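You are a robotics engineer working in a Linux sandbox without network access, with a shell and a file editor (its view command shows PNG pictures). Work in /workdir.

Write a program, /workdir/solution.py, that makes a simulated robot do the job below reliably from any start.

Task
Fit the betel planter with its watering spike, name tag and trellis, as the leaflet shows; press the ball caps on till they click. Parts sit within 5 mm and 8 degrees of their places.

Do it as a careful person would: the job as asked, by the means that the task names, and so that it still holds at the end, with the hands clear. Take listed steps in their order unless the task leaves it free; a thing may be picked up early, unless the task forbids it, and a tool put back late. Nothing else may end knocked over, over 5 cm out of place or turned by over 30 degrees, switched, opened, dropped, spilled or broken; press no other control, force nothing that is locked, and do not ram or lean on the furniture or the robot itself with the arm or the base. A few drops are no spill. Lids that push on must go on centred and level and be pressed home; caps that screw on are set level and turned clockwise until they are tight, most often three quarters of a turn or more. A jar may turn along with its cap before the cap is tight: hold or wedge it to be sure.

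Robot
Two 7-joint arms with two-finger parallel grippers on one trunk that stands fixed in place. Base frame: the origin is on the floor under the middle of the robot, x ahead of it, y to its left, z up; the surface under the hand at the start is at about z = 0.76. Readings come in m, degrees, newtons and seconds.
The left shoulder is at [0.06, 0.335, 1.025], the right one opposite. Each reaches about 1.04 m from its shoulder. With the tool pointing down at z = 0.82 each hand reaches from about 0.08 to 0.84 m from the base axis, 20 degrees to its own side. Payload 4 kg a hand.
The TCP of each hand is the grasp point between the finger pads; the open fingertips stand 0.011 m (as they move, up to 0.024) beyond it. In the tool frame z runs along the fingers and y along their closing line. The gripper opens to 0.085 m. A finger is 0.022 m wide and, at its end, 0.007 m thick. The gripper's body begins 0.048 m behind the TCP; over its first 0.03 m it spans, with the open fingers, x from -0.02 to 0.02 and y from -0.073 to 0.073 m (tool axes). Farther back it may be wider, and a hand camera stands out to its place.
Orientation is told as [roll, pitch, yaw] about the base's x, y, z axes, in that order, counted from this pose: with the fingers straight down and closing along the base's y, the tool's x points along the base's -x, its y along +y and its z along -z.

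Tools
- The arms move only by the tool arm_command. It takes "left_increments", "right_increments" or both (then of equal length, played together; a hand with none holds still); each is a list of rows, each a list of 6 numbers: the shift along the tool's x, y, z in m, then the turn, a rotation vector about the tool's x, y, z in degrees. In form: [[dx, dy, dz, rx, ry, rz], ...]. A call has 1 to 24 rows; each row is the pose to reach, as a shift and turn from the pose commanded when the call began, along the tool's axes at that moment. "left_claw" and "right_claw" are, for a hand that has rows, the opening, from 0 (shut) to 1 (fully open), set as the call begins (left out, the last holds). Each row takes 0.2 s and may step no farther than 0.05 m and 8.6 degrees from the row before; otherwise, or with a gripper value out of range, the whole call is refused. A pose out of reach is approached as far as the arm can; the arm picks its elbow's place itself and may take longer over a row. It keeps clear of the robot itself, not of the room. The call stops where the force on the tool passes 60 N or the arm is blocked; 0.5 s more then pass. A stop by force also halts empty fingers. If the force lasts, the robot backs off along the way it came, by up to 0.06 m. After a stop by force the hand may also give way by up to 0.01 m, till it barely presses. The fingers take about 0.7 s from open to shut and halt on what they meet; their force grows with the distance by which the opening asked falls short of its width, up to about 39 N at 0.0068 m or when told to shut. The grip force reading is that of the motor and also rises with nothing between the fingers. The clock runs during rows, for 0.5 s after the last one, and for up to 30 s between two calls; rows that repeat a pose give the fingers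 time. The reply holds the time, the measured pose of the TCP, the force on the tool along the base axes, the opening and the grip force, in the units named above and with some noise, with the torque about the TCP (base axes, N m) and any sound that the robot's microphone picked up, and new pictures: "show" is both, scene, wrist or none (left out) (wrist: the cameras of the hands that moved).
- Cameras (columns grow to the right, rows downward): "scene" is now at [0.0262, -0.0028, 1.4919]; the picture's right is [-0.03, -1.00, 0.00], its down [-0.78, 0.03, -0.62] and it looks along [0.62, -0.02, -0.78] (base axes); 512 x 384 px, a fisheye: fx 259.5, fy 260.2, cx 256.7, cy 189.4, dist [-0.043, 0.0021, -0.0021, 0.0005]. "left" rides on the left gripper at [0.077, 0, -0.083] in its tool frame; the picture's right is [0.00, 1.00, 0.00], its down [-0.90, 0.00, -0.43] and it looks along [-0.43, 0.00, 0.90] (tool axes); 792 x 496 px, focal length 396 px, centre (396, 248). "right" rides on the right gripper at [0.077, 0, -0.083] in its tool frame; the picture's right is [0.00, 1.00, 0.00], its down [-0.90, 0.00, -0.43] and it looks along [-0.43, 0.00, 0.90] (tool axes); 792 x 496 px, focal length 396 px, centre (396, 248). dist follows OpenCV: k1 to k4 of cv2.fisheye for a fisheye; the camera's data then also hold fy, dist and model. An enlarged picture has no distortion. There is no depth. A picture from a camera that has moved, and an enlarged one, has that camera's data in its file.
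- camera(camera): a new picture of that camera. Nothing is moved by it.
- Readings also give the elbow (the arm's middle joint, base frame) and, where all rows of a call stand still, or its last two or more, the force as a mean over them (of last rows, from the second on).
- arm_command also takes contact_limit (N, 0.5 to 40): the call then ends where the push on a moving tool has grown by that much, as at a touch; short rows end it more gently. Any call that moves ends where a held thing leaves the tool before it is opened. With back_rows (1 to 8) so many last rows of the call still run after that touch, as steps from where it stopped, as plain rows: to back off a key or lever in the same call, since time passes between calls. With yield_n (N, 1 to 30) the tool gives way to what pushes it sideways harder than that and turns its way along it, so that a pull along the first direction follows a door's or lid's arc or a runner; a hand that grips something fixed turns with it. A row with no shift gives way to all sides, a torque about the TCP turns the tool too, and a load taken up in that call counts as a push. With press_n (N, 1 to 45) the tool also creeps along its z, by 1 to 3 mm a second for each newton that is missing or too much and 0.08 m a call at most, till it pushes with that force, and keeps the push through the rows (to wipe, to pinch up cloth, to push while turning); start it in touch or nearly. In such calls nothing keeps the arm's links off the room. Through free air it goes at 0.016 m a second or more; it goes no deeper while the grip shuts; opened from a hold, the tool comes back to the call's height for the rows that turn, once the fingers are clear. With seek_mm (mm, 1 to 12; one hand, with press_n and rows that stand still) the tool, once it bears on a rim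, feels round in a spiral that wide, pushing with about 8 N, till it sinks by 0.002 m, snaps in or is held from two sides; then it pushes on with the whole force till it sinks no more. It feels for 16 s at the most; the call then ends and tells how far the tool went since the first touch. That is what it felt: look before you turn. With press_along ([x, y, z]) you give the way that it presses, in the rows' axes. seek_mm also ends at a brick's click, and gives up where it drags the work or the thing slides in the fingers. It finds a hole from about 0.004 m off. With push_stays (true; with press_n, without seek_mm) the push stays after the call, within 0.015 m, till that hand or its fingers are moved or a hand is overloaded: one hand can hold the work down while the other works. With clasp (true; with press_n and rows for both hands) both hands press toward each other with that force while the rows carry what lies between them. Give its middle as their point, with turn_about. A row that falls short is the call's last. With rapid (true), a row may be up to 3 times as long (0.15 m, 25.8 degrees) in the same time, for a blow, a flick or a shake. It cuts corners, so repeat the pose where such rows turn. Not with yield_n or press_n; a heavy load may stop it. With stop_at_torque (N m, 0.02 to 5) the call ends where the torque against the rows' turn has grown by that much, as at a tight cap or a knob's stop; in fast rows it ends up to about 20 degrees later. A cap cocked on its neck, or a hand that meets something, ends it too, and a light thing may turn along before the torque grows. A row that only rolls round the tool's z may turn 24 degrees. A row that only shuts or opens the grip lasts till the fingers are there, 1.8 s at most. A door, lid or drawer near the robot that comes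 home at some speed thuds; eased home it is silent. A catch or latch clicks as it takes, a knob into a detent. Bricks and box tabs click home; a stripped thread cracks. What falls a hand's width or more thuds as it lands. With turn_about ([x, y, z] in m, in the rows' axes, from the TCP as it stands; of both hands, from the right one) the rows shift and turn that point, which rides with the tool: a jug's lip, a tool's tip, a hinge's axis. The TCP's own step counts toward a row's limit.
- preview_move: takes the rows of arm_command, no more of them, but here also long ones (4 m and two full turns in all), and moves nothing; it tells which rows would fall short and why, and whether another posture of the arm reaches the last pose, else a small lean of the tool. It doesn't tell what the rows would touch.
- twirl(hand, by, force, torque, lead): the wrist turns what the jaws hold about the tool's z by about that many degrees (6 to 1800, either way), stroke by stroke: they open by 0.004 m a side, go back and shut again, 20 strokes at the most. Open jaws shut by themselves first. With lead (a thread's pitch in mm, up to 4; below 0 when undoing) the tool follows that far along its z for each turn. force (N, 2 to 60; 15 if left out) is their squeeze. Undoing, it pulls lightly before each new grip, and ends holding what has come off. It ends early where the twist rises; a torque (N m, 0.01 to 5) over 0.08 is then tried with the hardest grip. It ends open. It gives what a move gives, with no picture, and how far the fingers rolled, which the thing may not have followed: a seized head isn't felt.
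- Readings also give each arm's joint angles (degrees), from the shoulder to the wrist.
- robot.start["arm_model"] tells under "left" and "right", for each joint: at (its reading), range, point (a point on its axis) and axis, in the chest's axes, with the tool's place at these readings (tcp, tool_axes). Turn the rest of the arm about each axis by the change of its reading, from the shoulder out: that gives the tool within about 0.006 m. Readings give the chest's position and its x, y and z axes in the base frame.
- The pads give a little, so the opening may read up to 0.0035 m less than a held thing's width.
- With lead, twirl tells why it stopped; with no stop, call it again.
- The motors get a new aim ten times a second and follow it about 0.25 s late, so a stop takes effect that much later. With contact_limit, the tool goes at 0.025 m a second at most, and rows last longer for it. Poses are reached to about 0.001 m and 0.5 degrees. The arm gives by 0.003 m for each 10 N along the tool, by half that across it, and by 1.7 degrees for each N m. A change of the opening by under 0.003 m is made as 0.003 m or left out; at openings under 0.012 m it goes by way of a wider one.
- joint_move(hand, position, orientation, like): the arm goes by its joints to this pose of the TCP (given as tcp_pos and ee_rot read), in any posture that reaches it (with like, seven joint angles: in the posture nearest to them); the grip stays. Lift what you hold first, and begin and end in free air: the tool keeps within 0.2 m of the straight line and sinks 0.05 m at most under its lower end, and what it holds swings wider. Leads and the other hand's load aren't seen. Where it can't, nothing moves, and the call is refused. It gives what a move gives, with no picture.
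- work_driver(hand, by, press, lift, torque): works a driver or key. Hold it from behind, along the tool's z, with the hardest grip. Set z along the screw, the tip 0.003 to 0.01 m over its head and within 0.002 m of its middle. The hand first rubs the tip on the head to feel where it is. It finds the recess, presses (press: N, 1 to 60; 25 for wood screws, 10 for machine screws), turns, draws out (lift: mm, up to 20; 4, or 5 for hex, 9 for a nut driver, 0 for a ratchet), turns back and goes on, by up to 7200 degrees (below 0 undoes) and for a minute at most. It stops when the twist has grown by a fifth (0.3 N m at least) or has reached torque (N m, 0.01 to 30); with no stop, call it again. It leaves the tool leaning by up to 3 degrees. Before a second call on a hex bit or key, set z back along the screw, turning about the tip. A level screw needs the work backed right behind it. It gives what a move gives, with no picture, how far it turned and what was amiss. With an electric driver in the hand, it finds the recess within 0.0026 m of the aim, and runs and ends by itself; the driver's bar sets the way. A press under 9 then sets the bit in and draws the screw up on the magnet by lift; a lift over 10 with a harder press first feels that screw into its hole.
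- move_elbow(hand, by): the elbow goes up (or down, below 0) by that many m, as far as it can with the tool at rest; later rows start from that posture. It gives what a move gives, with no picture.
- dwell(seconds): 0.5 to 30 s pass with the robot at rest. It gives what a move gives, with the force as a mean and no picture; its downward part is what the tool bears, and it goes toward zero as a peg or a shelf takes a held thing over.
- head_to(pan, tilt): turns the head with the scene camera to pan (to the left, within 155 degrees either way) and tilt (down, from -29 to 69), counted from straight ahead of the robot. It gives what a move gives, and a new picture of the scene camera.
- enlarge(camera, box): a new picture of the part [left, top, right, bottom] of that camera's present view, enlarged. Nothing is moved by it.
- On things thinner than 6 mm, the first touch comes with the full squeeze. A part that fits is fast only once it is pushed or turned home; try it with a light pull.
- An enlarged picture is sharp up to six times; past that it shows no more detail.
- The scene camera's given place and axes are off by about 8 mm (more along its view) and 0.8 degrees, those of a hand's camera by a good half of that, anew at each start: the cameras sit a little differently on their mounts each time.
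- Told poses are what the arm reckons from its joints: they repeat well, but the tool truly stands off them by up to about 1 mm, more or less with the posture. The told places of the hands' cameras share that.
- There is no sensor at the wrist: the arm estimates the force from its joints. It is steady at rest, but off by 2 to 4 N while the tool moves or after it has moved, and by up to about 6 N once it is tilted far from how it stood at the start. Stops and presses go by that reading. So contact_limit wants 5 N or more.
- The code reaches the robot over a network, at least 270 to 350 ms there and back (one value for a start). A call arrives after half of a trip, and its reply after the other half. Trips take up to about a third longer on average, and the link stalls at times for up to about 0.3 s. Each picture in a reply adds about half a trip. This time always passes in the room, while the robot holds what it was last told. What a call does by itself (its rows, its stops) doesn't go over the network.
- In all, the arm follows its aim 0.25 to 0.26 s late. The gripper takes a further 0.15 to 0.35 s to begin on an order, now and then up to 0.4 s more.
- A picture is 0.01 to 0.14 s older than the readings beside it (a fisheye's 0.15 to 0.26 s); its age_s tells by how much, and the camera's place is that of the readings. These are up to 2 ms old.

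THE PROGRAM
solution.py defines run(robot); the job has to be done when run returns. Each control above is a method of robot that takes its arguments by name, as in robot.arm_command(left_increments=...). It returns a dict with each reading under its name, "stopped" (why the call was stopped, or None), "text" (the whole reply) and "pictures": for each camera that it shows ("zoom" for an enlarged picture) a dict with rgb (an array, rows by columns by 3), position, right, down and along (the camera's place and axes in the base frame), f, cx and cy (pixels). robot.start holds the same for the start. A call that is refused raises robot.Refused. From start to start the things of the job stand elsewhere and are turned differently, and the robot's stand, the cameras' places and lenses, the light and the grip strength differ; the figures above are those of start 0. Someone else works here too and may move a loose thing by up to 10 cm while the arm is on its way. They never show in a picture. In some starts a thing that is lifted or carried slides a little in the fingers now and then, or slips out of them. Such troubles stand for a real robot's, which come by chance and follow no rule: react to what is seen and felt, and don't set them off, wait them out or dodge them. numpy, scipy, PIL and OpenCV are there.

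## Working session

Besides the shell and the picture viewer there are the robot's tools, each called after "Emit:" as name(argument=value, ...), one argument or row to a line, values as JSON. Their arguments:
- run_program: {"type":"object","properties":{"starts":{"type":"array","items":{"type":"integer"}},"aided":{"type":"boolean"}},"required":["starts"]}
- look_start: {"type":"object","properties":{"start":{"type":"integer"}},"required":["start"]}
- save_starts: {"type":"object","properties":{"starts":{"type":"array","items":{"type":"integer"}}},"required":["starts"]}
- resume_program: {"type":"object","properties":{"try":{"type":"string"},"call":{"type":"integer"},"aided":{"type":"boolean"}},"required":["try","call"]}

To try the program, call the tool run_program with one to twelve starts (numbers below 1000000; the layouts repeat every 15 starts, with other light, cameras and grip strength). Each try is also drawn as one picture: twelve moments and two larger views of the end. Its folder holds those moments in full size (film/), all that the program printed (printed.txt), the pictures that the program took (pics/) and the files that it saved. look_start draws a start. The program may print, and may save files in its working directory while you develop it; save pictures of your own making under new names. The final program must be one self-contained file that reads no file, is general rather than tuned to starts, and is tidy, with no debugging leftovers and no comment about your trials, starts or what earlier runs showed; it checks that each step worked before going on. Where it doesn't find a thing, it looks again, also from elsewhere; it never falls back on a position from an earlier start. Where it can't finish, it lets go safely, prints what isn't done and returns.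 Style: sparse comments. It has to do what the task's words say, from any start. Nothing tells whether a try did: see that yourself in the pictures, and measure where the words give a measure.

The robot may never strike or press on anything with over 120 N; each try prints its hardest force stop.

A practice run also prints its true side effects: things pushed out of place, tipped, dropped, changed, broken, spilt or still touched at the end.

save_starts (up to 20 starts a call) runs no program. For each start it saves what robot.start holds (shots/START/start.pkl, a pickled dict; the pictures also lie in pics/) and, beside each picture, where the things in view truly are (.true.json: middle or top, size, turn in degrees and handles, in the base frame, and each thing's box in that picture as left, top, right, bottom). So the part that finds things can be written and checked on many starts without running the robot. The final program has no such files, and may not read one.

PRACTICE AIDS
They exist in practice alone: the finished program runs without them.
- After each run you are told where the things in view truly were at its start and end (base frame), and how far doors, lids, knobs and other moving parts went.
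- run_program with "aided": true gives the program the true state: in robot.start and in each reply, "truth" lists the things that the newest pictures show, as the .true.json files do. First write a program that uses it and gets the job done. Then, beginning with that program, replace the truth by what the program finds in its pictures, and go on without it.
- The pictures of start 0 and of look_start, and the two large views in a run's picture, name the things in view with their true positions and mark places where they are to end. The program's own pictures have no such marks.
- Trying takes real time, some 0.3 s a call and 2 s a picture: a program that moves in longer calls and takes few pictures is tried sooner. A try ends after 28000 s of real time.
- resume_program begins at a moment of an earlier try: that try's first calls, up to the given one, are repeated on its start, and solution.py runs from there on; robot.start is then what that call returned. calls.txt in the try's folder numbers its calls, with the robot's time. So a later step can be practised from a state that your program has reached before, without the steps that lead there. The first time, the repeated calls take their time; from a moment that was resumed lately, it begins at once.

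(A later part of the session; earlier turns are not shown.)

```bash
cd /workdir && cat src/e_job.py
```

```text
# ---------------------------------------------------------------- the table


class World:
    """What is known of the table. keep_out holds spaces that the arms avoid but that hide nothing."""

    def __init__(self):
        self.table, self.cloth = 0.76, None
        self.fixed, self.loose, self.mounted = {}, [], []
        self.keep_out = {'unknown': Thing('unknown', frame((0.38, 0, self.table)))}

    @property
    def solids(self):
        return [*self.fixed.values(), *self.loose, *self.mounted]

    @property
    def things(self):
        return [*self.solids, *self.keep_out.values()]

    @contextlib.contextmanager
    def keeping_out(self, thing):
        """Has the arms avoid a thing that may or may not be there."""
        self.keep_out[thing] = thing
        try:
            yield thing
        finally:
            del self.keep_out[thing]

    def room(self, hands, balls, ignoring=None):
        things = [thing for thing in self.things if thing is not ignoring]
        return clearance(apply(hands, balls[:, :3]), balls[:, 3], things, self.table).min(-1)

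    def put_planter(self, pose):
        if 'planter' not in self.fixed:
            self.fixed.update(planter=Thing('planter', pose), plant=Thing('plant', pose))
        change = pose @ inv(self.fixed['planter'].pose)
        for thing in (self.fixed['planter'], self.fixed['plant'], *self.mounted):
            thing.pose = change @ thing.pose

    def find(self, kind, views, count=1):
        levels = [self.table + {'planter': 0, 'rack': 0, 'rung': 14}.get(kind, 5) * MM]
        others = [thing for thing in self.solids if kind in PARTS or thing.kind != kind]
        if kind == 'planter':
            others = self.loose
        found = find(kind, views, others, self.table, levels, count, lambda p: 0.33 < p[0] < 1 and abs(p[1]) < 0.85)
        if kind in PARTS and len(found) < count:
            planter = self.fixed['planter']
            found += find(kind, views, others + found, self.table, [self.table + 78 * MM], count - len(found),
                          lambda p: norm(p - planter.centre) < 0.14)
        log('find', kind, *[f'{t.support:.2f} {(t.centre / MM).round(1)} t{np.arccos(t.pose[2, 2].clip(-1, 1)) / DEG:.0f}' for t in found])  #dev
        return found

    def count(self, kind):
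        return sum(part.kind == kind and part.sure for part in self.loose + self.mounted)

    def gone(self, thing, views):
        """True if the views should show the thing and do not, or if it was only a guess."""
        if sum(len(view.outline(thing, self.solids)[0]) for view in views) < 40:
            return False
        others = [other for other in self.solids if other is not thing]
        support = fit(Thing(thing.kind, thing.pose), views, others, (2, 2, 2, 1, 1, 2), reach=3 * MM)
        if support < 0.55: log('gone?', thing.kind, support)  #dev
        return support < 0.45 or not thing.sure

    def take_stock(self, views, in_hand=None):
        """Checks the things that the views should show, and looks in them for those that are missing."""
        if 'planter' not in self.fixed or self.gone(self.fixed['planter'], views):
            for planter in self.find('planter', views):
                self.put_planter(planter.pose)
        if 'planter' not in self.fixed:
            return
        if 'rack' not in self.fixed or self.gone(self.fixed['rack'], views):
            self.fixed.update(('rack', rack) for rack in self.find('rack', views))
        self.loose = [part for part in self.loose if not self.gone(part, views)]
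        for kind, count in PARTS.items():
            missing = count - self.count(kind) - (kind == in_hand)
            if missing > 0:
                self.loose += self.find(kind, views, missing)
        canes = [[part.pose[:3, 3] for part in self.loose if part.kind == kind and part.pose[2, 2] > 0.98]
                 for kind in ('long cane', 'short cane')]
        if len(canes[0]) == len(canes[1]) == 2:
            back, front = np.mean(canes, 1)
            heading = spin(np.arctan2(*(back - front)[1::-1]) / DEG - 90)
            self.fixed['stand'] = Thing('stand', frame((*(back + front)[:2] / 2, self.table)) @ heading
                                        @ offset(*-np.mean(STAND_PEGS, 0)))

    def on_brink(self, part):
        """True for a part that lies on the cane board, so near its edge that a jolt would roll it off."""
        if 'stand' not in self.fixed:
            return False
        x, y, z = np.abs(apply(inv(self.fixed['stand'].pose), part.centre)) / MM
        return z > 15 and -8 < max(x - 150, y - 110) < 3

    def free_ground(self, P, margin):
        """True if the ground is level and free at the points P and that far round them."""
        P = P[:, None] + margin * np.array([spin(a)[:3, 0] * r / 4 for a in range(0, 360, 30) for r in range(1, 5)])
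        return (self.cloth.at(self.cloth.bare, P).min() > 0.03
                and clearance(P - 2 * MM * UP, 0, self.solids, self.table).max() < 0
                and clearance(P + 6 * MM * UP, 0, self.things, self.table).min() > 5 * MM)

    def freeing_push(self, part, heading):
        """The shift, roughly toward heading, that wins a part on the table most room round it; None if it wins little."""
        pushes = np.array([length * spin(heading + swerve)[:3, 0] for length in (0.05, 0.08) for swerve in (0, 25, -25)])
        P = part.surface + (pushes[:, None] * np.linspace(0, 1, 6)[:, None])[:, :, None]
        room = clearance(P, 0, [thing for thing in self.things if thing is not part], 0)
        room = np.minimum(room, self.cloth.at(self.cloth.bare, P) - Cloth.RIM).min(2).clip(max=0.03)
        gain = (room[:, -1] - room[:, 0]) * (room.min(1) > room[:, 0] - 2 * MM)
        return pushes[gain.argmax()] if gain.max() > 0.01 and P[..., 2].min() < self.table + 4 * MM else None

    def laybys(self, part):
        """Some places to lay the part down at: the rails for a rung, then the roomy and near ones."""
        if part.kind == 'rung' and 'rack' in self.fixed:
            others = [other for other in self.loose if other is not part]
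            rails = [self.fixed['rack'].pose @ offset(0, y, 19.5) @ turned for y in (-10, -70) for turned in turns('rung')]
            yield Layby([pose for pose in rails if clearance(Thing('rung', pose).surface, 0, others, 0).min() > 0.015])
        grid = itertools.product(np.arange(0.49, 0.78, 0.03), np.arange(-0.6, 0.61, 0.03), (0, 8 * MM))
        spots = sorted(np.array(list(grid)) + self.table * UP, key=lambda spot: norm(spot - part.centre))
        for margin in (0.05, 0.03, 0.015):
            choices = ([pose for pose in lying_poses(part.kind, spot)
                        if self.free_ground(Thing(part.kind, pose).surface[::7] * (1, 1, 0) + spot * UP, margin)]
                       for spot in spots if self.free_ground(spot[None], margin))
            yield from map(Layby, itertools.islice(filter(None, choices), 0, 13, 6))


class Seat:
    """A part's place: depth under the mouths, which are (thing, point on it in mm).

    The part is let go at one of the heights shy above its place; the tag slides home where the leaves bar the hand.
    """

    def __init__(self, kind, depth, *mouths):
        self.kind, self.depth, self.mouths = kind, depth * MM, mouths
        heights = {'tag': [-1, 12, 20, 26], 'spike': [-1, 14], 'cap': [1.5]}.get(kind, [-1])
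        self.shy = MM * np.array([height for height in heights if height < 0.65 * depth])
        self.part, self.clicked = Thing(kind, self.pose), False

    @property
    def entries(self):
        return np.array([apply(thing.pose, np.array(point) * MM) for thing, point in self.mouths])

    @property
    def pose(self):
        entries = self.entries
        along = entries[1] - entries[0] if len(entries) == 2 else self.mouths[0][0].pose[:3, 0]
        return frame(entries.mean(0) - UP * self.depth) @ spin(np.arctan2(along[1], along[0]) / DEG)

    @property
    def poses(self):
        return self.pose @ turns(self.kind)

    def misfit(self, pose):
        """How far a part in that pose is above its place and beside it, at its worst foot."""
        feet = apply(pose, [(x * MM, 0, 0) for x in (PEGS if self.kind == 'rung' else [0])])
        d = feet[:, None] - (self.entries - UP * self.depth)
        return d[..., 2].mean(1).max(), norm(d[..., :2]).min(1).max()


class Layby:
    """Poses in which a part may be laid down, to be taken again."""

    depth, shy = 0.0, np.zeros(1)

    def __init__(self, poses):
        self.poses = np.reshape(poses, (-1, 4, 4))


def lying_poses(kind, spot):
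    """The ways to lay a part down at a spot; a rung that was taken on edge is set down so that it tips over."""
    tilt = {'spike': 73, 'cap': 96}.get(kind, 90)
    attitudes = {'tag': [(90, 0), (-90, 0)], 'rung': [(0, 0), (55, 0), (-55, 0)]}.get(kind, [(0, tilt), (0, -tilt)])
    shape = SHAPES[kind]
    for R in (resting_axes(*attitude, yaw) for attitude in attitudes for yaw in range(0, 360, 30)):
        yield frame(spot + UP * (1.5 * MM + shape.height(R)), R) @ frame(-shape.centre)


# ---------------------------------------------------------------- the job

# Per kind, the ways to grip it: the place between the pads (closing along its y), the width in mm, and a cost.
GRIPS = {
    'spike': [(offset(z=56), 36, 0), (offset(z=21), 15.6, 3)],
    'tag': [(offset(x, 0, 68 + abs(x) / 3), 4, abs(x) / 20) for x in (0, -10, 10, -18, 18)]
           + [(offset(z=68) @ spin(90), 46, 5)],
    'long cane': [(offset(z=99), 17, 0), (offset(z=60), 17, 2)],
    'short cane': [(offset(z=60), 17, 0)],
    'rung': [(offset(x, 0, 4), 22, abs(x) / 25) for x in (0, -40, 40)],
    'cap': [(offset(z=20.5), 22.6, 0)],
}
# More ways, good only for getting a part out of an awkward place.
SPARE_GRIPS = {
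    'spike': [],
    'tag': [(offset(z=z) @ spin(90), 12, 6) for z in (14, 38)],
    'long cane': [(offset(z=z), 17, 3) for z in (8, 30, 80)] + [(offset(z=134), 9, 4)],
    'short cane': [(offset(z=z), 17, 3) for z in (8, 32)] + [(offset(z=83), 9, 4)],
    'rung': [(offset(x, 0, 4), 22, 3) for x in (-88, -64, 64, 88)]
            + [(offset(x, 0, 4) @ spin(90, EX), 8, 5) for x in (-50, 0, 50)],
    'cap': [(offset(z=6), 17, 3), (offset(z=15.5) @ spin(90, EX), 31, 3)],
}
# How far in mm the fingertips reach past that place, how far it lies off the pads' middle, and a cost.
BITES = [(12, 0, 0), (8, 0, 0.3), (6, 5, 0.7), (6, -5, 0.7), (5, 0, 1), (2.5, 0, 2.5), (2, 6, 3), (2, -6, 3),
         (0, 0, 4), (0, 10, 4), (0, -10, 4)]
OPEN_TO_TAKE, OPEN_TO_LEAVE, LIFT = 14 * MM, 8 * MM, 55 * MM
EASY = 11  # a plan that costs more is cramped or has gone wrong before

Plan = collections.namedtuple('Plan', 'arm part pose hand width q goal')
Placing = collections.namedtuple('Placing', 'pose shy q')


def grasps(kind, spare):
    """(cost, the hand's pose on the part, the width between the pads)."""
    grips = GRIPS[kind] + SPARE_GRIPS[kind] * spare
    for (place, width, cost), tilt, (past, off, shallow) in itertools.product(grips, range(-180, 180, 10), BITES):
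        # The pads have to reach past a round part's axis, at a pinch only with one corner.
        corner = past * abs(np.sin(tilt * DEG)) + (11 - abs(off)) * abs(np.cos(tilt * DEG))
        if past > 4 or not SHAPES[kind].round.all() or (spare and corner > 3.5):
            hidden_foot = 'cane' in kind and 28 < tilt < 58
            hand = place @ hand_pose((0, 0, 0), 0, tilt) @ offset(off, 0, past - finger_reach(width * MM) / MM)
            yield cost + shallow + hidden_foot + abs(tilt - 5) / 35, hand, width * MM


def nudges(kind):
    """Shifts in mm at which a part is lowered till it finds its opening, the likeliest first."""
    step, spread = ((4, 1), (2, 1.3)) if kind == 'tag' else ((2, 2), (2.5, 1.3))
    grid = np.array(list(itertools.product(range(-4, 5), repeat=2))) * step
    return grid[np.argsort(norm(grid / spread))[:17]]


class Job:
    def __init__(self, robot):
        self.world = World()
        self.left, self.right = self.arms = [Arm(robot, name, self.world) for name in ('left', 'right')]
        self.arm, self.seats, self.doubt, self.misses = self.right, [], None, []

    # ------------------------------------------------------------ looking

    def park(self):
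        side = self.arm.chain.side
        if not self.arm.visit([hand_pose((0.3, 0.58 * side, self.world.table + 0.34), 55 * side, 5)]):
            raise NoWay(f'the {self.arm.name} arm cannot be moved aside')

    def use(self, arm):
        if arm is not self.arm:
            self.park()
            self.arm = arm

    def best_arm(self, ways, room, penalty):
        """The arm, the way and the posture that cost least; None if neither arm can work along any of the ways."""
        options = []
        for arm in self.arms:
            cost, q = arm.postures(ways, room)
            cost += penalty + 0.3 * np.abs(q - arm.q).max(1) + (arm is not self.arm)
            options.append((cost.min(), arm, ways[cost.argmin()], q[cost.argmin()]))
        cost, *best = min(options, key=lambda option: option[0])
        log('BEST', best[0].name, cost, best[1][0, :3, 2])  #dev
        self.cost = cost  #dev
        return best if np.isfinite(cost) else None

    def tour(self, arm):
        self.use(arm)
        arm.jaws(FULLY_OPEN)
        side, views = arm.chain.side, []
        for x, y, z, heading, tilt in ((0.52, 0.47, 0.33, 70, 5), (0.62, 0.42, 0.33, 0, 25), (0.55, 0.28, 0.3, -15, 55),
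                                       (0.62, 0.1, 0.33, 0, 25), (0.6, 0.2, 0.3, -80, 5)):
            goals = [hand_pose((x, y * side, self.world.table + z + up), heading * side, tilt) for up in (0, 0.07, 0.13)]
            if arm.visit(goals, np.arange(3)):
                views.append(arm.look())
        return views

    def survey(self):
        world, views = self.world, []
        for arm in self.arms:
            views += self.tour(arm)
            arm.camera.white = white_balance([view for view in views if view.camera is arm.camera])
        pairs = common_marks(views)
        world.table = calibrate([arm.camera for arm in self.arms], pairs, world.table)
        world.take_stock(views)
        for y in (0, 0.25, -0.25):
            if 'planter' not in world.fixed:
                world.take_stock(self.look_at(np.array([0.68, y, world.table]), 0.45))
        if 'planter' not in world.fixed:
            raise Failed('the planter is not to be seen')
        world.cloth = Cloth(views, world.table, world.fixed.values())
        planter = world.fixed['planter'].pose[:3, 3]
        leaflet = leaflet_pose(pairs, world.table, planter[0] + 0.12)
        if leaflet is None:
            leaflet = frame(planter + 0.16 * EX) @ spin(25, EY)
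        log('leaflet', leaflet[:3, 3], leaflet[:3, 0])  #dev
        world.keep_out = {'leaflet': Thing('leaflet', leaflet),
                          'clutter': Thing('clutter', frame((max(leaflet[0, 3] + 0.12, 0.95), 0, world.table)))}

    def look_at(self, point, distance, slant=0):
< truncated lines 291-523 >
...08, 0.05, 0.02, 0), ())
        way = np.concatenate([down, np.stack([hands, shifted(hands, push / 2)], 1), ways(shifted(hands, push), (0, 0.06), ())], 1)
        B = apply(way, balls[:, :3])
        to_part = clearance(B, balls[:, 3], [part], 0).min(2)
        room = clearance(B, balls[:, 3], [thing for thing in world.things if thing is not part], 0).min((1, 2))
        room[(to_part[:, :4].min(1) < 3 * MM) | (to_part[:, 4] > -1.5 * MM)] = -1
        return way, room, world.cloth.risk(way, balls).max(1) + to_part[:, 4].clip(-0.01) / (3 * MM) + 5 * hands[:, 2, 2]

    def shoving(self, part):
        """The best arm to push the part into the open by an end or a side, its way and its posture; or None."""
        x, y = np.linalg.svd(np.cov(part.surface[:, :2].T))[2][0]
        options = [self.shoves(part, heading, push) for heading in np.arctan2(y, x) / DEG + np.arange(0, 360, 90)
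                   if (push := self.world.freeing_push(part, heading)) is not None]
        return self.best_arm(*map(np.concatenate, zip(*options))) if options else None

    def shove(self, part):
        """Frees a part that lies too close to something for a finger to get between; False if there is no way to."""
        if not (best := self.shoving(part)):
            return False
        arm, (above, _, _, behind, touch, _, end, _), q = best
        log('SHOVE', part.kind, part.centre, behind[:3, 3], end[:3, 3], end[:3, 2])  #dev
        self.use(arm)
        arm.jaws(0)
        arm.travel(above, q)
        self.world.loose.remove(part)
        self.doubt = part.centre + (end - touch)[:3, 3] / 2
        if not arm.line(behind, step=5 * MM, contact_limit=8):
            arm.line(touch, end, step=4 * MM, contact_limit=8)
        arm.line(arm.aim @ offset(z=-60), step=0.012)
        return True

    def fetch(self, seat):
        """Takes a part for the seat; one that lies awkwardly is only put down better."""
        world, targets = self.world, [seat]
        parts = [part for part in world.loose if part.kind == seat.kind]
        if not parts:
            raise Lost(f'no loose {seat.kind} is to be seen')
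        parts.sort(key=lambda part: norm(part.centre - seat.pose[:3, 3]) - part.sure)
        # A fallen tag offers only its edges; back in its holder it can be taken by its faces.
        if seat.kind == 'tag' and parts[0].pose[2, 2] < 0.7 and 'rack' in world.fixed:
            targets.insert(0, Seat('tag', 30, (world.fixed['rack'], (*TAG_HOLDER, 38))))
        for limit in (EASY, EASY + 6, np.inf):
            if np.isinf(limit) and any(map(self.shove, parts)):
                return
            for target, part in itertools.product(targets, parts):
                if plan := self.plan(part, target, limit):
                    self.take(plan)
                    if target is not seat:
                        self.insert(target)
                        self.release()
                    return
            if any(self.move_aside(part, targets, limit) for part in parts):
                return
        self.doubt = parts[0].centre
        raise Lost(f'the {seat.kind} cannot be reached')

    # ------------------------------------------------------------ placing

    def holding(self):
        arm = self.arm
        if arm.hold and arm.gap < arm.hold.width - min(4 * MM, arm.hold.width / 2):
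            log('DROPPED', arm.gap / MM)  #dev
            arm.hold, self.doubt = None, arm.pose[:3, 3]
        return arm.hold is not None

    def release(self):
        arm = self.arm
        width, arm.hold, self.doubt = arm.hold.width, None, arm.hold.part(arm.pose).centre
        arm.jaws(width + OPEN_TO_LEAVE)
        arm.move(arm.aim @ offset(z=-50), step=0.015)

    def easiest_placing(self, target):
        """Which of the target's poses the held part is best put into, from what height, in what posture; or None."""
        arm = self.arm
        for leeway in (0, 3 * MM):
            cost, q = self.placings(arm, target, arm.hold.anchor, arm.hold.width, leeway=leeway)
            cost += 0.5 * np.abs(q - arm.q).max(1)
            if np.isfinite(cost.min()):
                shy, pose = divmod(cost.argmin(), len(target.poses))
                return Placing(pose, target.shy[shy], q[cost.argmin()])
        return None

    def lay_down(self, *laybys):
        arm = self.arm
        for layby in itertools.chain(laybys, self.world.laybys(arm.hold.part(arm.pose))):
            if len(layby.poses) and (placing := self.easiest_placing(layby)):
                goal = layby.poses[placing.pose] @ inv(arm.hold.grip)
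                above = shifted(goal, 0.03 * UP)
                log('LAY DOWN', goal[:3, 3], layby.poses[placing.pose][:3, 2])  #dev
                with contextlib.suppress(NoWay):
                    arm.travel(above, arm.posture(above, placing.q))
                    arm.line(goal, step=4 * MM, contact_limit=8)
                    return self.release()
        raise NoWay(f'the {arm.hold.kind} cannot be laid down')

    def measure(self, seat, views):
        """Renews the poses of the things that bear the seat."""
        world = self.world
        for thing, _ in seat.mouths:
            seen, others = Thing(thing.kind, thing.pose), [t for t in world.solids if t is not thing]
            if thing.kind == 'planter':
                fit(seen, views, others, (5, 5, 2, 0.2, 0.2, 3), reach=7 * MM)
                support = fit(seen, views, others, (1.5, 1.5, 1.5, 0.1, 0.1, 1), reach=2 * MM, only=[GREEN])
            else:
                fit(seen, views, others, (4, 4, 1, 1, 1, 1), reach=7 * MM)
                support = fit(seen, views, others, (1, 1, 0.5, 0.5, 0.5, 1), reach=2 * MM)
            log('measure', thing.kind, support, (seen.centre - thing.centre) / MM, rotvec(seen.pose[:3, :3] @ thing.pose[:3, :3].T) / DEG)  #dev
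            for view in views: shot(view, [seen], others, 'target')  #dev
            if support < 0.3:
                self.doubt = world.fixed['planter'].centre
                raise Failed(f'the {thing.kind} is not where it was')
            if thing.kind == 'planter':
                world.put_planter(seen.pose)
            else:
                thing.pose = seen.pose

    def insert(self, seat):
        """Aims the held part at its seat and lowers it, a little aside each time that it meets a rim."""
        arm, placing = self.arm, self.easiest_placing(seat)
        if not placing:
            raise NoWay(f'the {seat.kind} cannot be brought to its place')

        def above(height, nudge=(0, 0)):
            if not self.holding():
                raise Failed(f'the {seat.kind} slipped out')
            return shifted(seat.poses[placing.pose] @ offset(*nudge) @ inv(arm.hold.grip), UP * height)

        log('place', above(0)[:3, 2], 'shy', placing.shy / MM)  #dev
        marks, clear = [(thing, entry) for (thing, _), entry in zip(seat.mouths, seat.entries)], seat.depth + 0.012
        self.measure(seat, self.look_round(marks, above(clear + 0.006), placing.q))
        arm.move(above(clear + 0.006), above(clear))
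        # The tag shows only its edge in the hand, and a hard touch would turn it between the pads.
        if seat.kind == 'tag':
            step, touch = 1.5 * MM, 6
        else:
            step, touch = 4 * MM, 8
            self.look_held()
        arm.sounds = ''
        for nudge in nudges(seat.kind):
            arm.move(above(clear, nudge))
            arm.line(above(placing.shy, nudge), step=step, contact_limit=touch)
            high = (arm.pose - above(0))[2, 3]
            log('INSERT', seat.kind, nudge, 'high', high / MM, (arm.pose - above(0))[:2, 3] / MM, arm.reply[arm.name + '_force'])  #dev
            if high < max(0.65 * seat.depth, placing.shy + 2 * MM) or 'snap' in arm.sounds:
                return
            clear = max(high, seat.depth) + 5 * MM
            arm.move(shifted(arm.aim, UP * (clear - high)), step=0.01)
        arm.move(above(seat.depth + 0.02))
        raise Failed(f'the {seat.kind} does not go in')

    def place(self, seat):
        arm = self.arm
        self.insert(seat)
        self.release()
        seat.clicked, views = 'snap' in arm.sounds, [arm.look()]
        # Seen edge on, a fallen tag looks much like one that stands.
        if seat.kind == 'tag':
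            with self.world.keeping_out(Thing('tag', seat.pose)) as tag:
                views += self.look_round([(tag, apply(tag.pose, 60 * MM * UP))], arm.aim, arm.q)
        if not self.check(seat, views):
            raise Failed(f'the {seat.kind} does not sit in its place')
        self.doubt = None

    def pressing(self, seat):
        """The best arm to press the cap, the hand's poses from the touch up, and the posture."""
        tilts, headings = np.array(list(itertools.product((0, 15, 30, 45, 60, 75), range(-180, 180, 20)))).T
        # A tilted hand sets the lower edge of its fingertips on the cap's axis, so that the cap stays level.
        hands = np.array([hand_pose(seat.pose[:3, 3] + 32.5 * MM * UP, heading, tilt)
                          @ offset(min(tilt, 10), 0, -finger_reach(0) / MM) for tilt, heading in zip(tilts, headings)])
        way = ways(hands, (), (0, 0.02, 0.04))
        best = self.best_arm(way, self.world.room(way, hand_balls(0), seat.part).min(1), tilts / 15)
        if not best:
            raise NoWay('the cap cannot be reached from above')
        return best

    def press(self, seat):
        """Presses the cap from above with shut fingers, harder each time, till it snaps on."""
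        arm, (touch, *_, hover), q = self.pressing(seat)
        self.use(arm)
        arm.jaws(0)
        cap = Thing('cap', shifted(seat.pose, 1.5 * MM * UP))
        views = self.look_round([(seat.part, seat.part.centre)], hover, q)
        self.doubt, arm.sounds = seat.pose[:3, 3], ''
        support = fit(cap, views, [t for t in self.world.solids if t is not seat.part], (3, 3, 0.5, 0.2, 0.2, 1), 6 * MM)
        log('press aim', support, (cap.pose - seat.pose)[:3, 3] / MM)  #dev
        for view in views: shot(view, [cap], [t for t in self.world.solids if t is not seat.part], 'press')  #dev
        if support < 0.3:
            raise Failed('the cap is not on its pin')
        arm.move(hover)
        for ahead in (0, 2 * MM, -2 * MM):
            aim = shifted(touch, (cap.centre - seat.part.centre) * [1, 1, 0] + ahead * cross(touch[:3, 1], UP))
            arm.move(shifted(aim, 8 * MM * UP), shifted(aim, 3 * MM * UP), step=0.01)
            for force in (10, 16, 22, 28, 33, 39, 45):
                stopped = arm.press_down(force)
                log('press', force, (arm.pose - aim)[:3, 3] / MM, rotvec(arm.pose[:3, :3] @ aim[:3, :3].T) / DEG, arm.reply[arm.name + '_force'], stopped)  #dev
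                if stopped or 'snap' in arm.sounds or norm((arm.pose - aim)[:3, 3]) > 7 * MM:
                    break
            arm.move(shifted(arm.aim, 10 * MM * UP), step=2 * MM)
            if 'snap' in arm.sounds:
                seat.clicked, self.doubt = True, None
                break
        arm.move(hover)
        if not seat.clicked:
            raise Failed('the cap did not click')

    # ------------------------------------------------------------ the whole

    def done(self, seat):
        return seat.part in self.world.mounted and (seat.clicked or seat.kind != 'cap')

    def mount(self, seat):
        world, trouble = self.world, None
        for _ in range(12):
            try:
                if self.holding() and trouble and self.doubt is None:
                    with contextlib.suppress(NoWay):
                        self.lay_down()
                if self.doubt is not None or world.count(seat.kind) < PARTS[seat.kind]:
                    self.clear_up(seat)
                if not self.holding() and seat.part not in world.mounted:
                    trouble = self.fetch(seat)
                if self.holding():
                    self.place(seat)
                if seat.part in world.mounted and not self.done(seat):
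                    self.press(seat)
            except Failed as failure:
                log('FAILED', failure)  #dev
                if isinstance(failure, Lost) and isinstance(trouble, Lost):
                    raise
                trouble = failure
            if self.done(seat):
                return
        raise trouble or Failed(f'the {seat.kind} cannot be taken the right way')

    def secure_caps(self):
        world = self.world
        for _ in range(5):
            for cap in [part for part in world.loose if part.kind == 'cap' and world.on_brink(part)][:1]:
                log('SECURE', cap.centre)  #dev
                with contextlib.suppress(Failed):
                    if not self.move_aside(cap, (), EASY):
                        return
                if self.holding():
                    self.lay_down()
                if self.doubt is not None:
                    world.take_stock(self.look_at(np.r_[self.doubt[:2], world.table + 0.03], 0.38))
                    self.doubt = None

    def assemble(self):
        world = self.world
        self.survey()
        planter = world.fixed['planter']
        far_first = sorted(PEGS, key=lambda x: -x * planter.pose[0, 0])
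        lower = [Seat('long cane', 25, (planter, (x, 0, 115))) for x in far_first]
        joints = [(seat.part, (0, 0, 143)) for seat in lower]
        upper = [Seat('short cane', 25, joint) for joint in joints]
        tips = [(seat.part, (0, 0, 89)) for seat in upper]
        self.seats = [Seat('spike', 35, (planter, (*SOCKET, 80))), Seat('tag', 40.5, (planter, (*SLOT, 80.5))),
                      *lower, Seat('rung', 33, *joints), *upper, Seat('rung', 19, *tips),
                      *(Seat('cap', 11, tip) for tip in tips)]
        for seat in self.seats:
            if seat is lower[0]:
                self.secure_caps()
            self.mount(seat)
        views = self.look_at(planter.pose[:3, 3] + 0.16 * UP, 0.42, 30)
        for seat in self.seats:
            for view in views: shot(view, [seat.part], world.solids, 'final')  #dev
            if world.gone(seat.part, views):
                self.doubt = seat.part.centre
                self.mount(seat)

    def finish(self):
        """Puts down what is still held and takes the hand away."""
        with contextlib.suppress(Failed):
            if self.holding():
                self.lay_down()
        with contextlib.suppress(Failed):
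            if self.holding():
                self.arm.line(shifted(self.arm.aim, -0.4 * UP), step=5 * MM, contact_limit=6)
                self.release()
        with contextlib.suppress(Failed):
            self.park()


def run(robot):
    robot = Logged(robot)  #dev
    job = Job(robot)
    try:
        job.assemble()
        print('DONE', robot.time)  #dev
    except Failed as failure:
        left = [seat.kind for seat in job.seats if not job.done(seat)]
        print(f'Not finished: {failure}. Not fitted: {", ".join(left) or "all parts"}.')
    job.finish()
```

```bash
cd /workdir && sed -n 288,526p src/e_job.py
```

```text
                          'clutter': Thing('clutter', frame((max(leaflet[0, 3] + 0.12, 0.95), 0, world.table)))}

    def look_at(self, point, distance, slant=0):
        """Pictures of a point from three sides: from above, or with slant more from the side."""
        arm, views = self.arm, []
        if not arm.hold and arm.gap < 0.04:
            arm.jaws(0.05)
        towards = np.arctan2(point[1] - 0.33 * arm.chain.side, point[0]) / DEG
        for heading, tilt in ((-30, 40), (0, 12), (30, 40)):
            goals, penalty = [], []
            for turned, tilted, farther in itertools.product((0, -25, 25), (0, 15, 30), (0, 0.08, 0.16)):
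                hand = hand_pose(point, towards + heading + turned, tilt + abs(slant - tilted))
                camera = hand @ arm.camera.on_hand
                goals.append(shifted(hand, point - camera[:3, 3] - (distance + farther) * camera[:3, 2]))
                penalty.append(abs(turned) / 25 + tilted / 15 + farther / 0.08)
            if arm.visit(goals, np.array(penalty)):
                views.append(arm.look())
        return views

    def sights(self, marks, hover, q):
        """For each (thing, point), a pose left and one right of hover from which the camera sees it well."""
        arm, side, chosen = self.arm, hover[:3, 1], []
        shifts = np.array([s * side + ahead * cross(side, UP) + up * UP for s in (-0.06, -0.035, 0.035, 0.06)
                           for ahead in np.arange(-0.16, 0.13, 0.04) for up in (0, 0.04, 0.08)])
        way = np.stack([shifted(np.tile(hover, (len(shifts), 1, 1)), shifts * s) for s in (1, 0.8, 0.6, 0.4, 0.2)], 1)
        room = self.world.room(way, arm.balls)
        postures, spare = arm.chain.solve(way[:, 0], np.tile(q, (len(way), 1)), 12, 0.2)
        usable = np.flatnonzero((room.min(1) > 2 * MM) & (room[:, 0] > 6 * MM) & (spare > 3))
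        for thing, point in marks:
            worth = np.zeros(len(shifts))
            for i in usable:
                view = arm.view_from(way[i, 0])
                view.fingers[:, 3] += 3 * MM
                P = view.outline(thing, self.world.solids, [GREEN, WOOD] if arm.hold else None)[0]
                worth[i] = (norm(P - point) < 0.022).sum() / (1 + (norm(shifts[i]) / (0.14 if arm.hold else 0.07)) ** 2)
            for half in np.split(np.arange(len(shifts)), 2):
                if worth[half].max() > 3:
                    chosen.append(half[worth[half].argmax()])
        log('sights', *[(shifts[i] / MM).round() for i in chosen])  #dev
        return [(way[i, 0], postures[i]) for i in dict.fromkeys(chosen)] or [(hover, q)]

    def look_round(self, marks, hover, q):
        """Goes toward hover and takes pictures of the marks from beside it."""
        arm, views = self.arm, []
        for pose, posture in self.sights(marks, hover, arm.posture(hover, q)):
            if views:
                arm.move(hover, pose)
            else:
                arm.travel(pose, posture)
            views.append(arm.look())
        return views

    def look_held(self):
        """Renews where the held part's foot points; it may have sunk and tipped between the pads."""
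        hold, view, solids = self.arm.hold, self.arm.look(), self.world.solids
        view.held, taken, side = [], view.hand @ hold.anchor, view.hand[:3, 1]
        ahead = unit(cross(side, UP))
        pads = frame(apply(view.hand, 12 * MM * UP), np.stack([ahead, side, cross(ahead, side)], 1))

        def fitted(slide, slack):
            part = Thing(hold.kind, pads @ slide @ inv(pads) @ taken)
            support = fit(part, [view], solids, slack, 3 * MM, pivot=pads)
            log('in hand', support, (part.pose - taken)[:3, 3] @ pads[:3, :3] / MM, rotvec(part.pose[:3, :3] @ taken[:3, :3].T) @ pads[:3, :3] / DEG)  #dev
            return support * len(np.unique(view.project(view.outline(part, solids)[0]) // 4, axis=0)), part.pose

        proof, pose = fitted(np.eye(4), (0.2, 1.5, 0.2, 0.7, 0.2, 0.7))
        # A cap lies in the fingers' shadow: its outline cannot tell a slide.
        if hold.kind != 'cap':
            better, slid = max((fitted(offset(z=-4) @ spin(tipped, EY), (0.3, 1.5, 2, 0.7, 1.5, 0.7))
                                for tipped in (0, -3, 3)), key=lambda found: found[0])
            if better > 1.13 * proof:
                log('SLID', better / max(proof, 1), (slid - taken)[:3, 3] @ pads[:3, :3] / MM, rotvec(slid[:3, :3] @ taken[:3, :3].T) @ pads[:3, :3] / DEG)  #dev
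                pose = slid
        shot(view, [Thing(hold.kind, pose)], solids, 'held', anchor=hold.anchor)  #dev
        hold.grip = inv(view.hand) @ shifted(pose, UP * (taken - pose)[2, 3])

    def check(self, seat, views):
        """Looks for the part at its seat; True if it sits there. One that is hung up there counts as loose."""
        world, found, place = self.world, [], Thing(seat.kind, seat.pose).centre
        proof = 0.4 if seat.part in world.mounted else 0.7 if seat.kind == 'tag' else 0.5
        world.mounted = [part for part in world.mounted if part is not seat.part]
        world.loose = [part for part in world.loose if part.kind != seat.kind or norm(part.centre - place) > 0.05]
        for high in np.arange(0, seat.depth + 5 * MM, 9 * MM):
            part = Thing(seat.kind, shifted(seat.pose, UP * high))
            fit(part, views, world.solids, (2, 2, 3, 2, 2, 2))
            found.append((fit(part, views, world.solids, (1, 1, 1, 1, 1, 1), reach=2 * MM) - high * 2, part))
        support, part = max(found, key=lambda f: f[0])
        high, aside = seat.misfit(part.pose)
        log('SEATED', seat.kind, support, high / MM, aside / MM)  #dev
        for view in views: shot(view, [part], world.solids, 'seated')  #dev
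        if support > proof and -8 * MM < high < 5 * MM and aside < 4.5 * MM:
            seat.part.pose = seat.pose
            world.mounted.append(seat.part)
            return True
        if support > 0.3 and len(views) > 1 and refine(part, views, world.solids) > 0.5:
            world.loose.append(part)
        seat.clicked = False
        return False

    def clear_up(self, seat):
        """Looks again where something was not as expected, and everywhere if a part is still missing."""
        world, doubt, hold = self.world, self.doubt, self.arm.hold
        with world.keeping_out(Thing(seat.kind, seat.pose)) as seated:
            if doubt is not None and norm((doubt - seated.centre)[:2]) < 0.15 and not hold:
                self.check(seat, self.look_at(seated.centre, 0.3, 30))
            if doubt is not None and seat.part not in world.mounted:
                world.take_stock(self.look_at(np.r_[doubt[:2], world.table + 0.03], 0.38), hold and hold.kind)
            self.doubt = None
            for arm in sorted(self.arms, key=lambda arm: arm is not self.arm):
                if not hold and seat.part not in world.mounted and world.count(seat.kind) < PARTS[seat.kind]:
                    world.take_stock(self.tour(arm))

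    # ------------------------------------------------------------ taking

    def placings(self, arm, target, grip, width, part=None, leeway=0.0):
        """Cost and posture for putting a part into each pose of the target, for each height of letting go."""
        seated, ups = target.poses @ inv(grip), target.depth + np.array([0.005, 0.02])
        way = np.vstack([np.concatenate([ways(shifted(seated, UP * shy), (0, 0.02, 0.05), ((target.depth - shy) / 2,)),
                                         ways(seated, (), ups)], 1) for shy in target.shy])
        near, room = arm.chain.within_reach(way).all(1), np.zeros(len(way))
        room[near] = self.world.room(way[near], hand_balls(width, width + OPEN_TO_LEAVE), part).min(1) + leeway
        cost, q = arm.postures(way, room)
        return cost + np.repeat(target.shy, len(seated)) / 0.02, q

    def plan(self, part, target, limit):
        """The easiest way to take the part so that it can be put into the target; None if all cost over the limit."""
        world, best, poses = self.world, None, part.pose @ turns(part.kind)
        options = [(cost + 8 * max(-part.centre[1] * arm.chain.side, 0), arm, hand, width)
                   for cost, hand, width in grasps(part.kind, isinstance(target, Layby)) for arm in self.arms]
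        for cost, arm, hand, width in sorted(options, key=lambda option: option[0]):
            if cost + 0.8 > limit:
                break
            way = ways(poses @ hand, (0, 0.015, 0.035, 0.06, 0.1), (0.025, LIFT))
            room = np.where(arm.chain.within_reach(way).all(1), world.room(way[:, 0], hand_balls(width), part), -1)
            free = room > BRUSH
            if free.any():
                room[free] = np.minimum(room[free], world.room(way[free], hand_balls(width + OPEN_TO_TAKE)).min(1))
            if room.max() <= BRUSH or cost + 9 * (room.max() < 0.8 * MM) > limit:
                continue
            placing, q_there = self.placings(arm, target, inv(hand), width, part)
            if np.isinf(placing).all():
                continue
            taking, q = arm.postures(way, room)
            taking += world.cloth.risk(way[:, 0], hand_balls(width + OPEN_TO_TAKE))
            for miss in self.misses:
                apart = np.abs(way[:, 0] - miss)
                taking += (apart[:, :3, 3].max(1) < 0.02) * (1.5 + 2.5 * (apart[:, :3, :3].max((1, 2)) < 0.3))
            total = cost + (taking + 0.2 * np.abs(q - arm.q).max(1))[:, None] + placing
            total += 0.4 * np.abs(q[:, None] - q_there).max(2)
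            if total.min() < limit:
                limit, (start, goal) = total.min(), divmod(total.argmin(), len(placing))
                best = Plan(arm, part, poses[start], hand, width, q[start], goal)
        if best: self.cost = limit  #dev
        return best

    def confirm(self, plan, views):
        """Renews the pose of the part that is about to be taken; it has to lie much as planned."""
        part, planned = plan.part, Thing(plan.part.kind, plan.pose)
        others = [thing for thing in self.world.solids if thing is not part]
        part.close_ups = part.close_ups[-3:] + views
        refine(part, part.close_ups, others)
        support = fit(Thing(part.kind, part.pose), views[-1:], others, (0.2,) * 6, reach=2 * MM)
        log('before taking', support, (part.centre - planned.centre) / MM, np.arccos(part.pose[2, 2].clip(-1, 1)) / DEG)  #dev
        for view in views: shot(view, [part], others, 'take')  #dev
        if support < 0.4:
            self.world.loose.remove(part)
            self.doubt = planned.centre
            raise Failed(f'the {part.kind} is not where it was')
        part.sure |= support > 0.6
        if norm(part.centre - planned.centre) > 8 * MM or norm(part.pose[2, :3] - plan.pose[2, :3]) > 8 * DEG:
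            raise Failed(f'the {part.kind} lies otherwise than was thought')

    def take(self, plan):
        arm, part, part.pose, hand, width, q, _ = plan
        log('PLAN', part.kind, self.cost, arm.name, 'tilt', np.arctan2(hand[0, 2] + hand[1, 2], -hand[2, 2]) / DEG, 'at', (hand[:3, 3] / MM).round(), 'tool', (part.pose @ hand)[:3, 2])  #dev
        self.use(arm)
        arm.jaws(width + OPEN_TO_TAKE)
        above = part.pose @ hand @ offset(z=-100)
        self.confirm(plan, self.look_round([(part, (part.pose @ hand @ offset(z=12))[:3, 3])], above, q))
        arm.move(above, part.pose @ hand @ offset(z=-55))
        self.confirm(plan, [arm.look()])
        self.world.loose.remove(part)
        self.doubt = part.centre
        # For a flat tag the fingertips go right down to the ground.
        goal = shifted(part.pose @ hand, -1.5 * MM * UP * (np.ptp(part.surface[:, 2]) < 6 * MM))
        arm.line(goal, step=5 * MM, contact_limit=8)
        if norm((arm.pose - goal)[:3, 3]) < 3 * MM:
            arm.jaws(0)
        log('gap', arm.gap / MM, width / MM)  #dev
        # Too wide a gap means that something else was caught along with the part.
        if not width - min(3 * MM, width / 2) < arm.gap < width + MM:
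            self.misses.append(goal)
            arm.jaws(width + OPEN_TO_TAKE)
            arm.line(goal @ offset(z=-80))
            raise Failed(f'the {part.kind} was not caught')
        # The jaws centre the part along their closing line.
        grip = shifted(inv(hand), (inv(arm.pose) @ part.pose - inv(hand))[:3, 3] * (1, 0, 1))
        arm.hold, self.doubt = Hold(part.kind, grip, width), None
        arm.move(shifted(goal, UP * LIFT), step=0.012)

    def detour(self, part, targets, limit):
        """A plan that takes the part to a layby from which it can go on to a target, and that layby.

        Without a limit, any layby will do in the end.
        """
        first = None
        for layby in self.world.laybys(part):
            for _ in range(min(len(layby.poses), 6)):
                if not (plan := self.plan(part, layby, limit)):
                    break
                pose, layby.poses = layby.poses[plan.goal], np.delete(layby.poses, plan.goal, 0)
                if not targets or any(self.plan(Thing(part.kind, pose), target, limit) for target in targets):
                    return plan, Layby(pose)
                first = first or (plan, Layby(pose))
        return first if np.isinf(limit) else None

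    def move_aside(self, part, targets, limit):
        """Lays the part down where it is free and easy to take; False if there is no way to."""
        detour = self.detour(part, targets, limit)
        if detour:
            self.take(detour[0])
            self.lay_down(detour[1])
        return bool(detour)

    def shoves(self, part, heading, push):
        """Ways for the shut fingers: down behind the part, up to it, on by push and away; their room and their cost."""
        world, P, balls = self.world, part.surface, hand_balls(0)
        along, aside = spin(heading)[:3, :2].T
        rear = P[P @ along < (P @ along).min() + 3 * MM].mean(0)
        hands = np.array([frame(rear + beside * MM * aside) @ spin(lean, spin(heading + toward)[:3, 0])
                          @ hand_pose((0, 0, 0), heading + turned, 0) @ offset(z=-finger_reach(0) / MM)
                          for beside, lean, toward, turned in itertools.product(
                              (0, -7, 7), (10, 22, 35), range(0, 360, 45), range(0, 360, 90))])
        low = (apply(hands, balls[:, :3])[..., 2] - balls[:, 3]).min(1)
        hands = shifted(hands, np.outer(world.table + 1.5 * MM - low, UP))
        down = ways(shifted(hands, -0.025 * along), (0.08, 0.05, 0.02, 0), ())
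        way = np.concatenate([down, np.stack([hands, shifted(hands, push / 2)], 1), ways(shifted(hands, push), (0, 0.06), ())], 1)
        B = apply(way, balls[:, :3])
        to_part = clearance(B, balls[:, 3], [part], 0).min(2)
```

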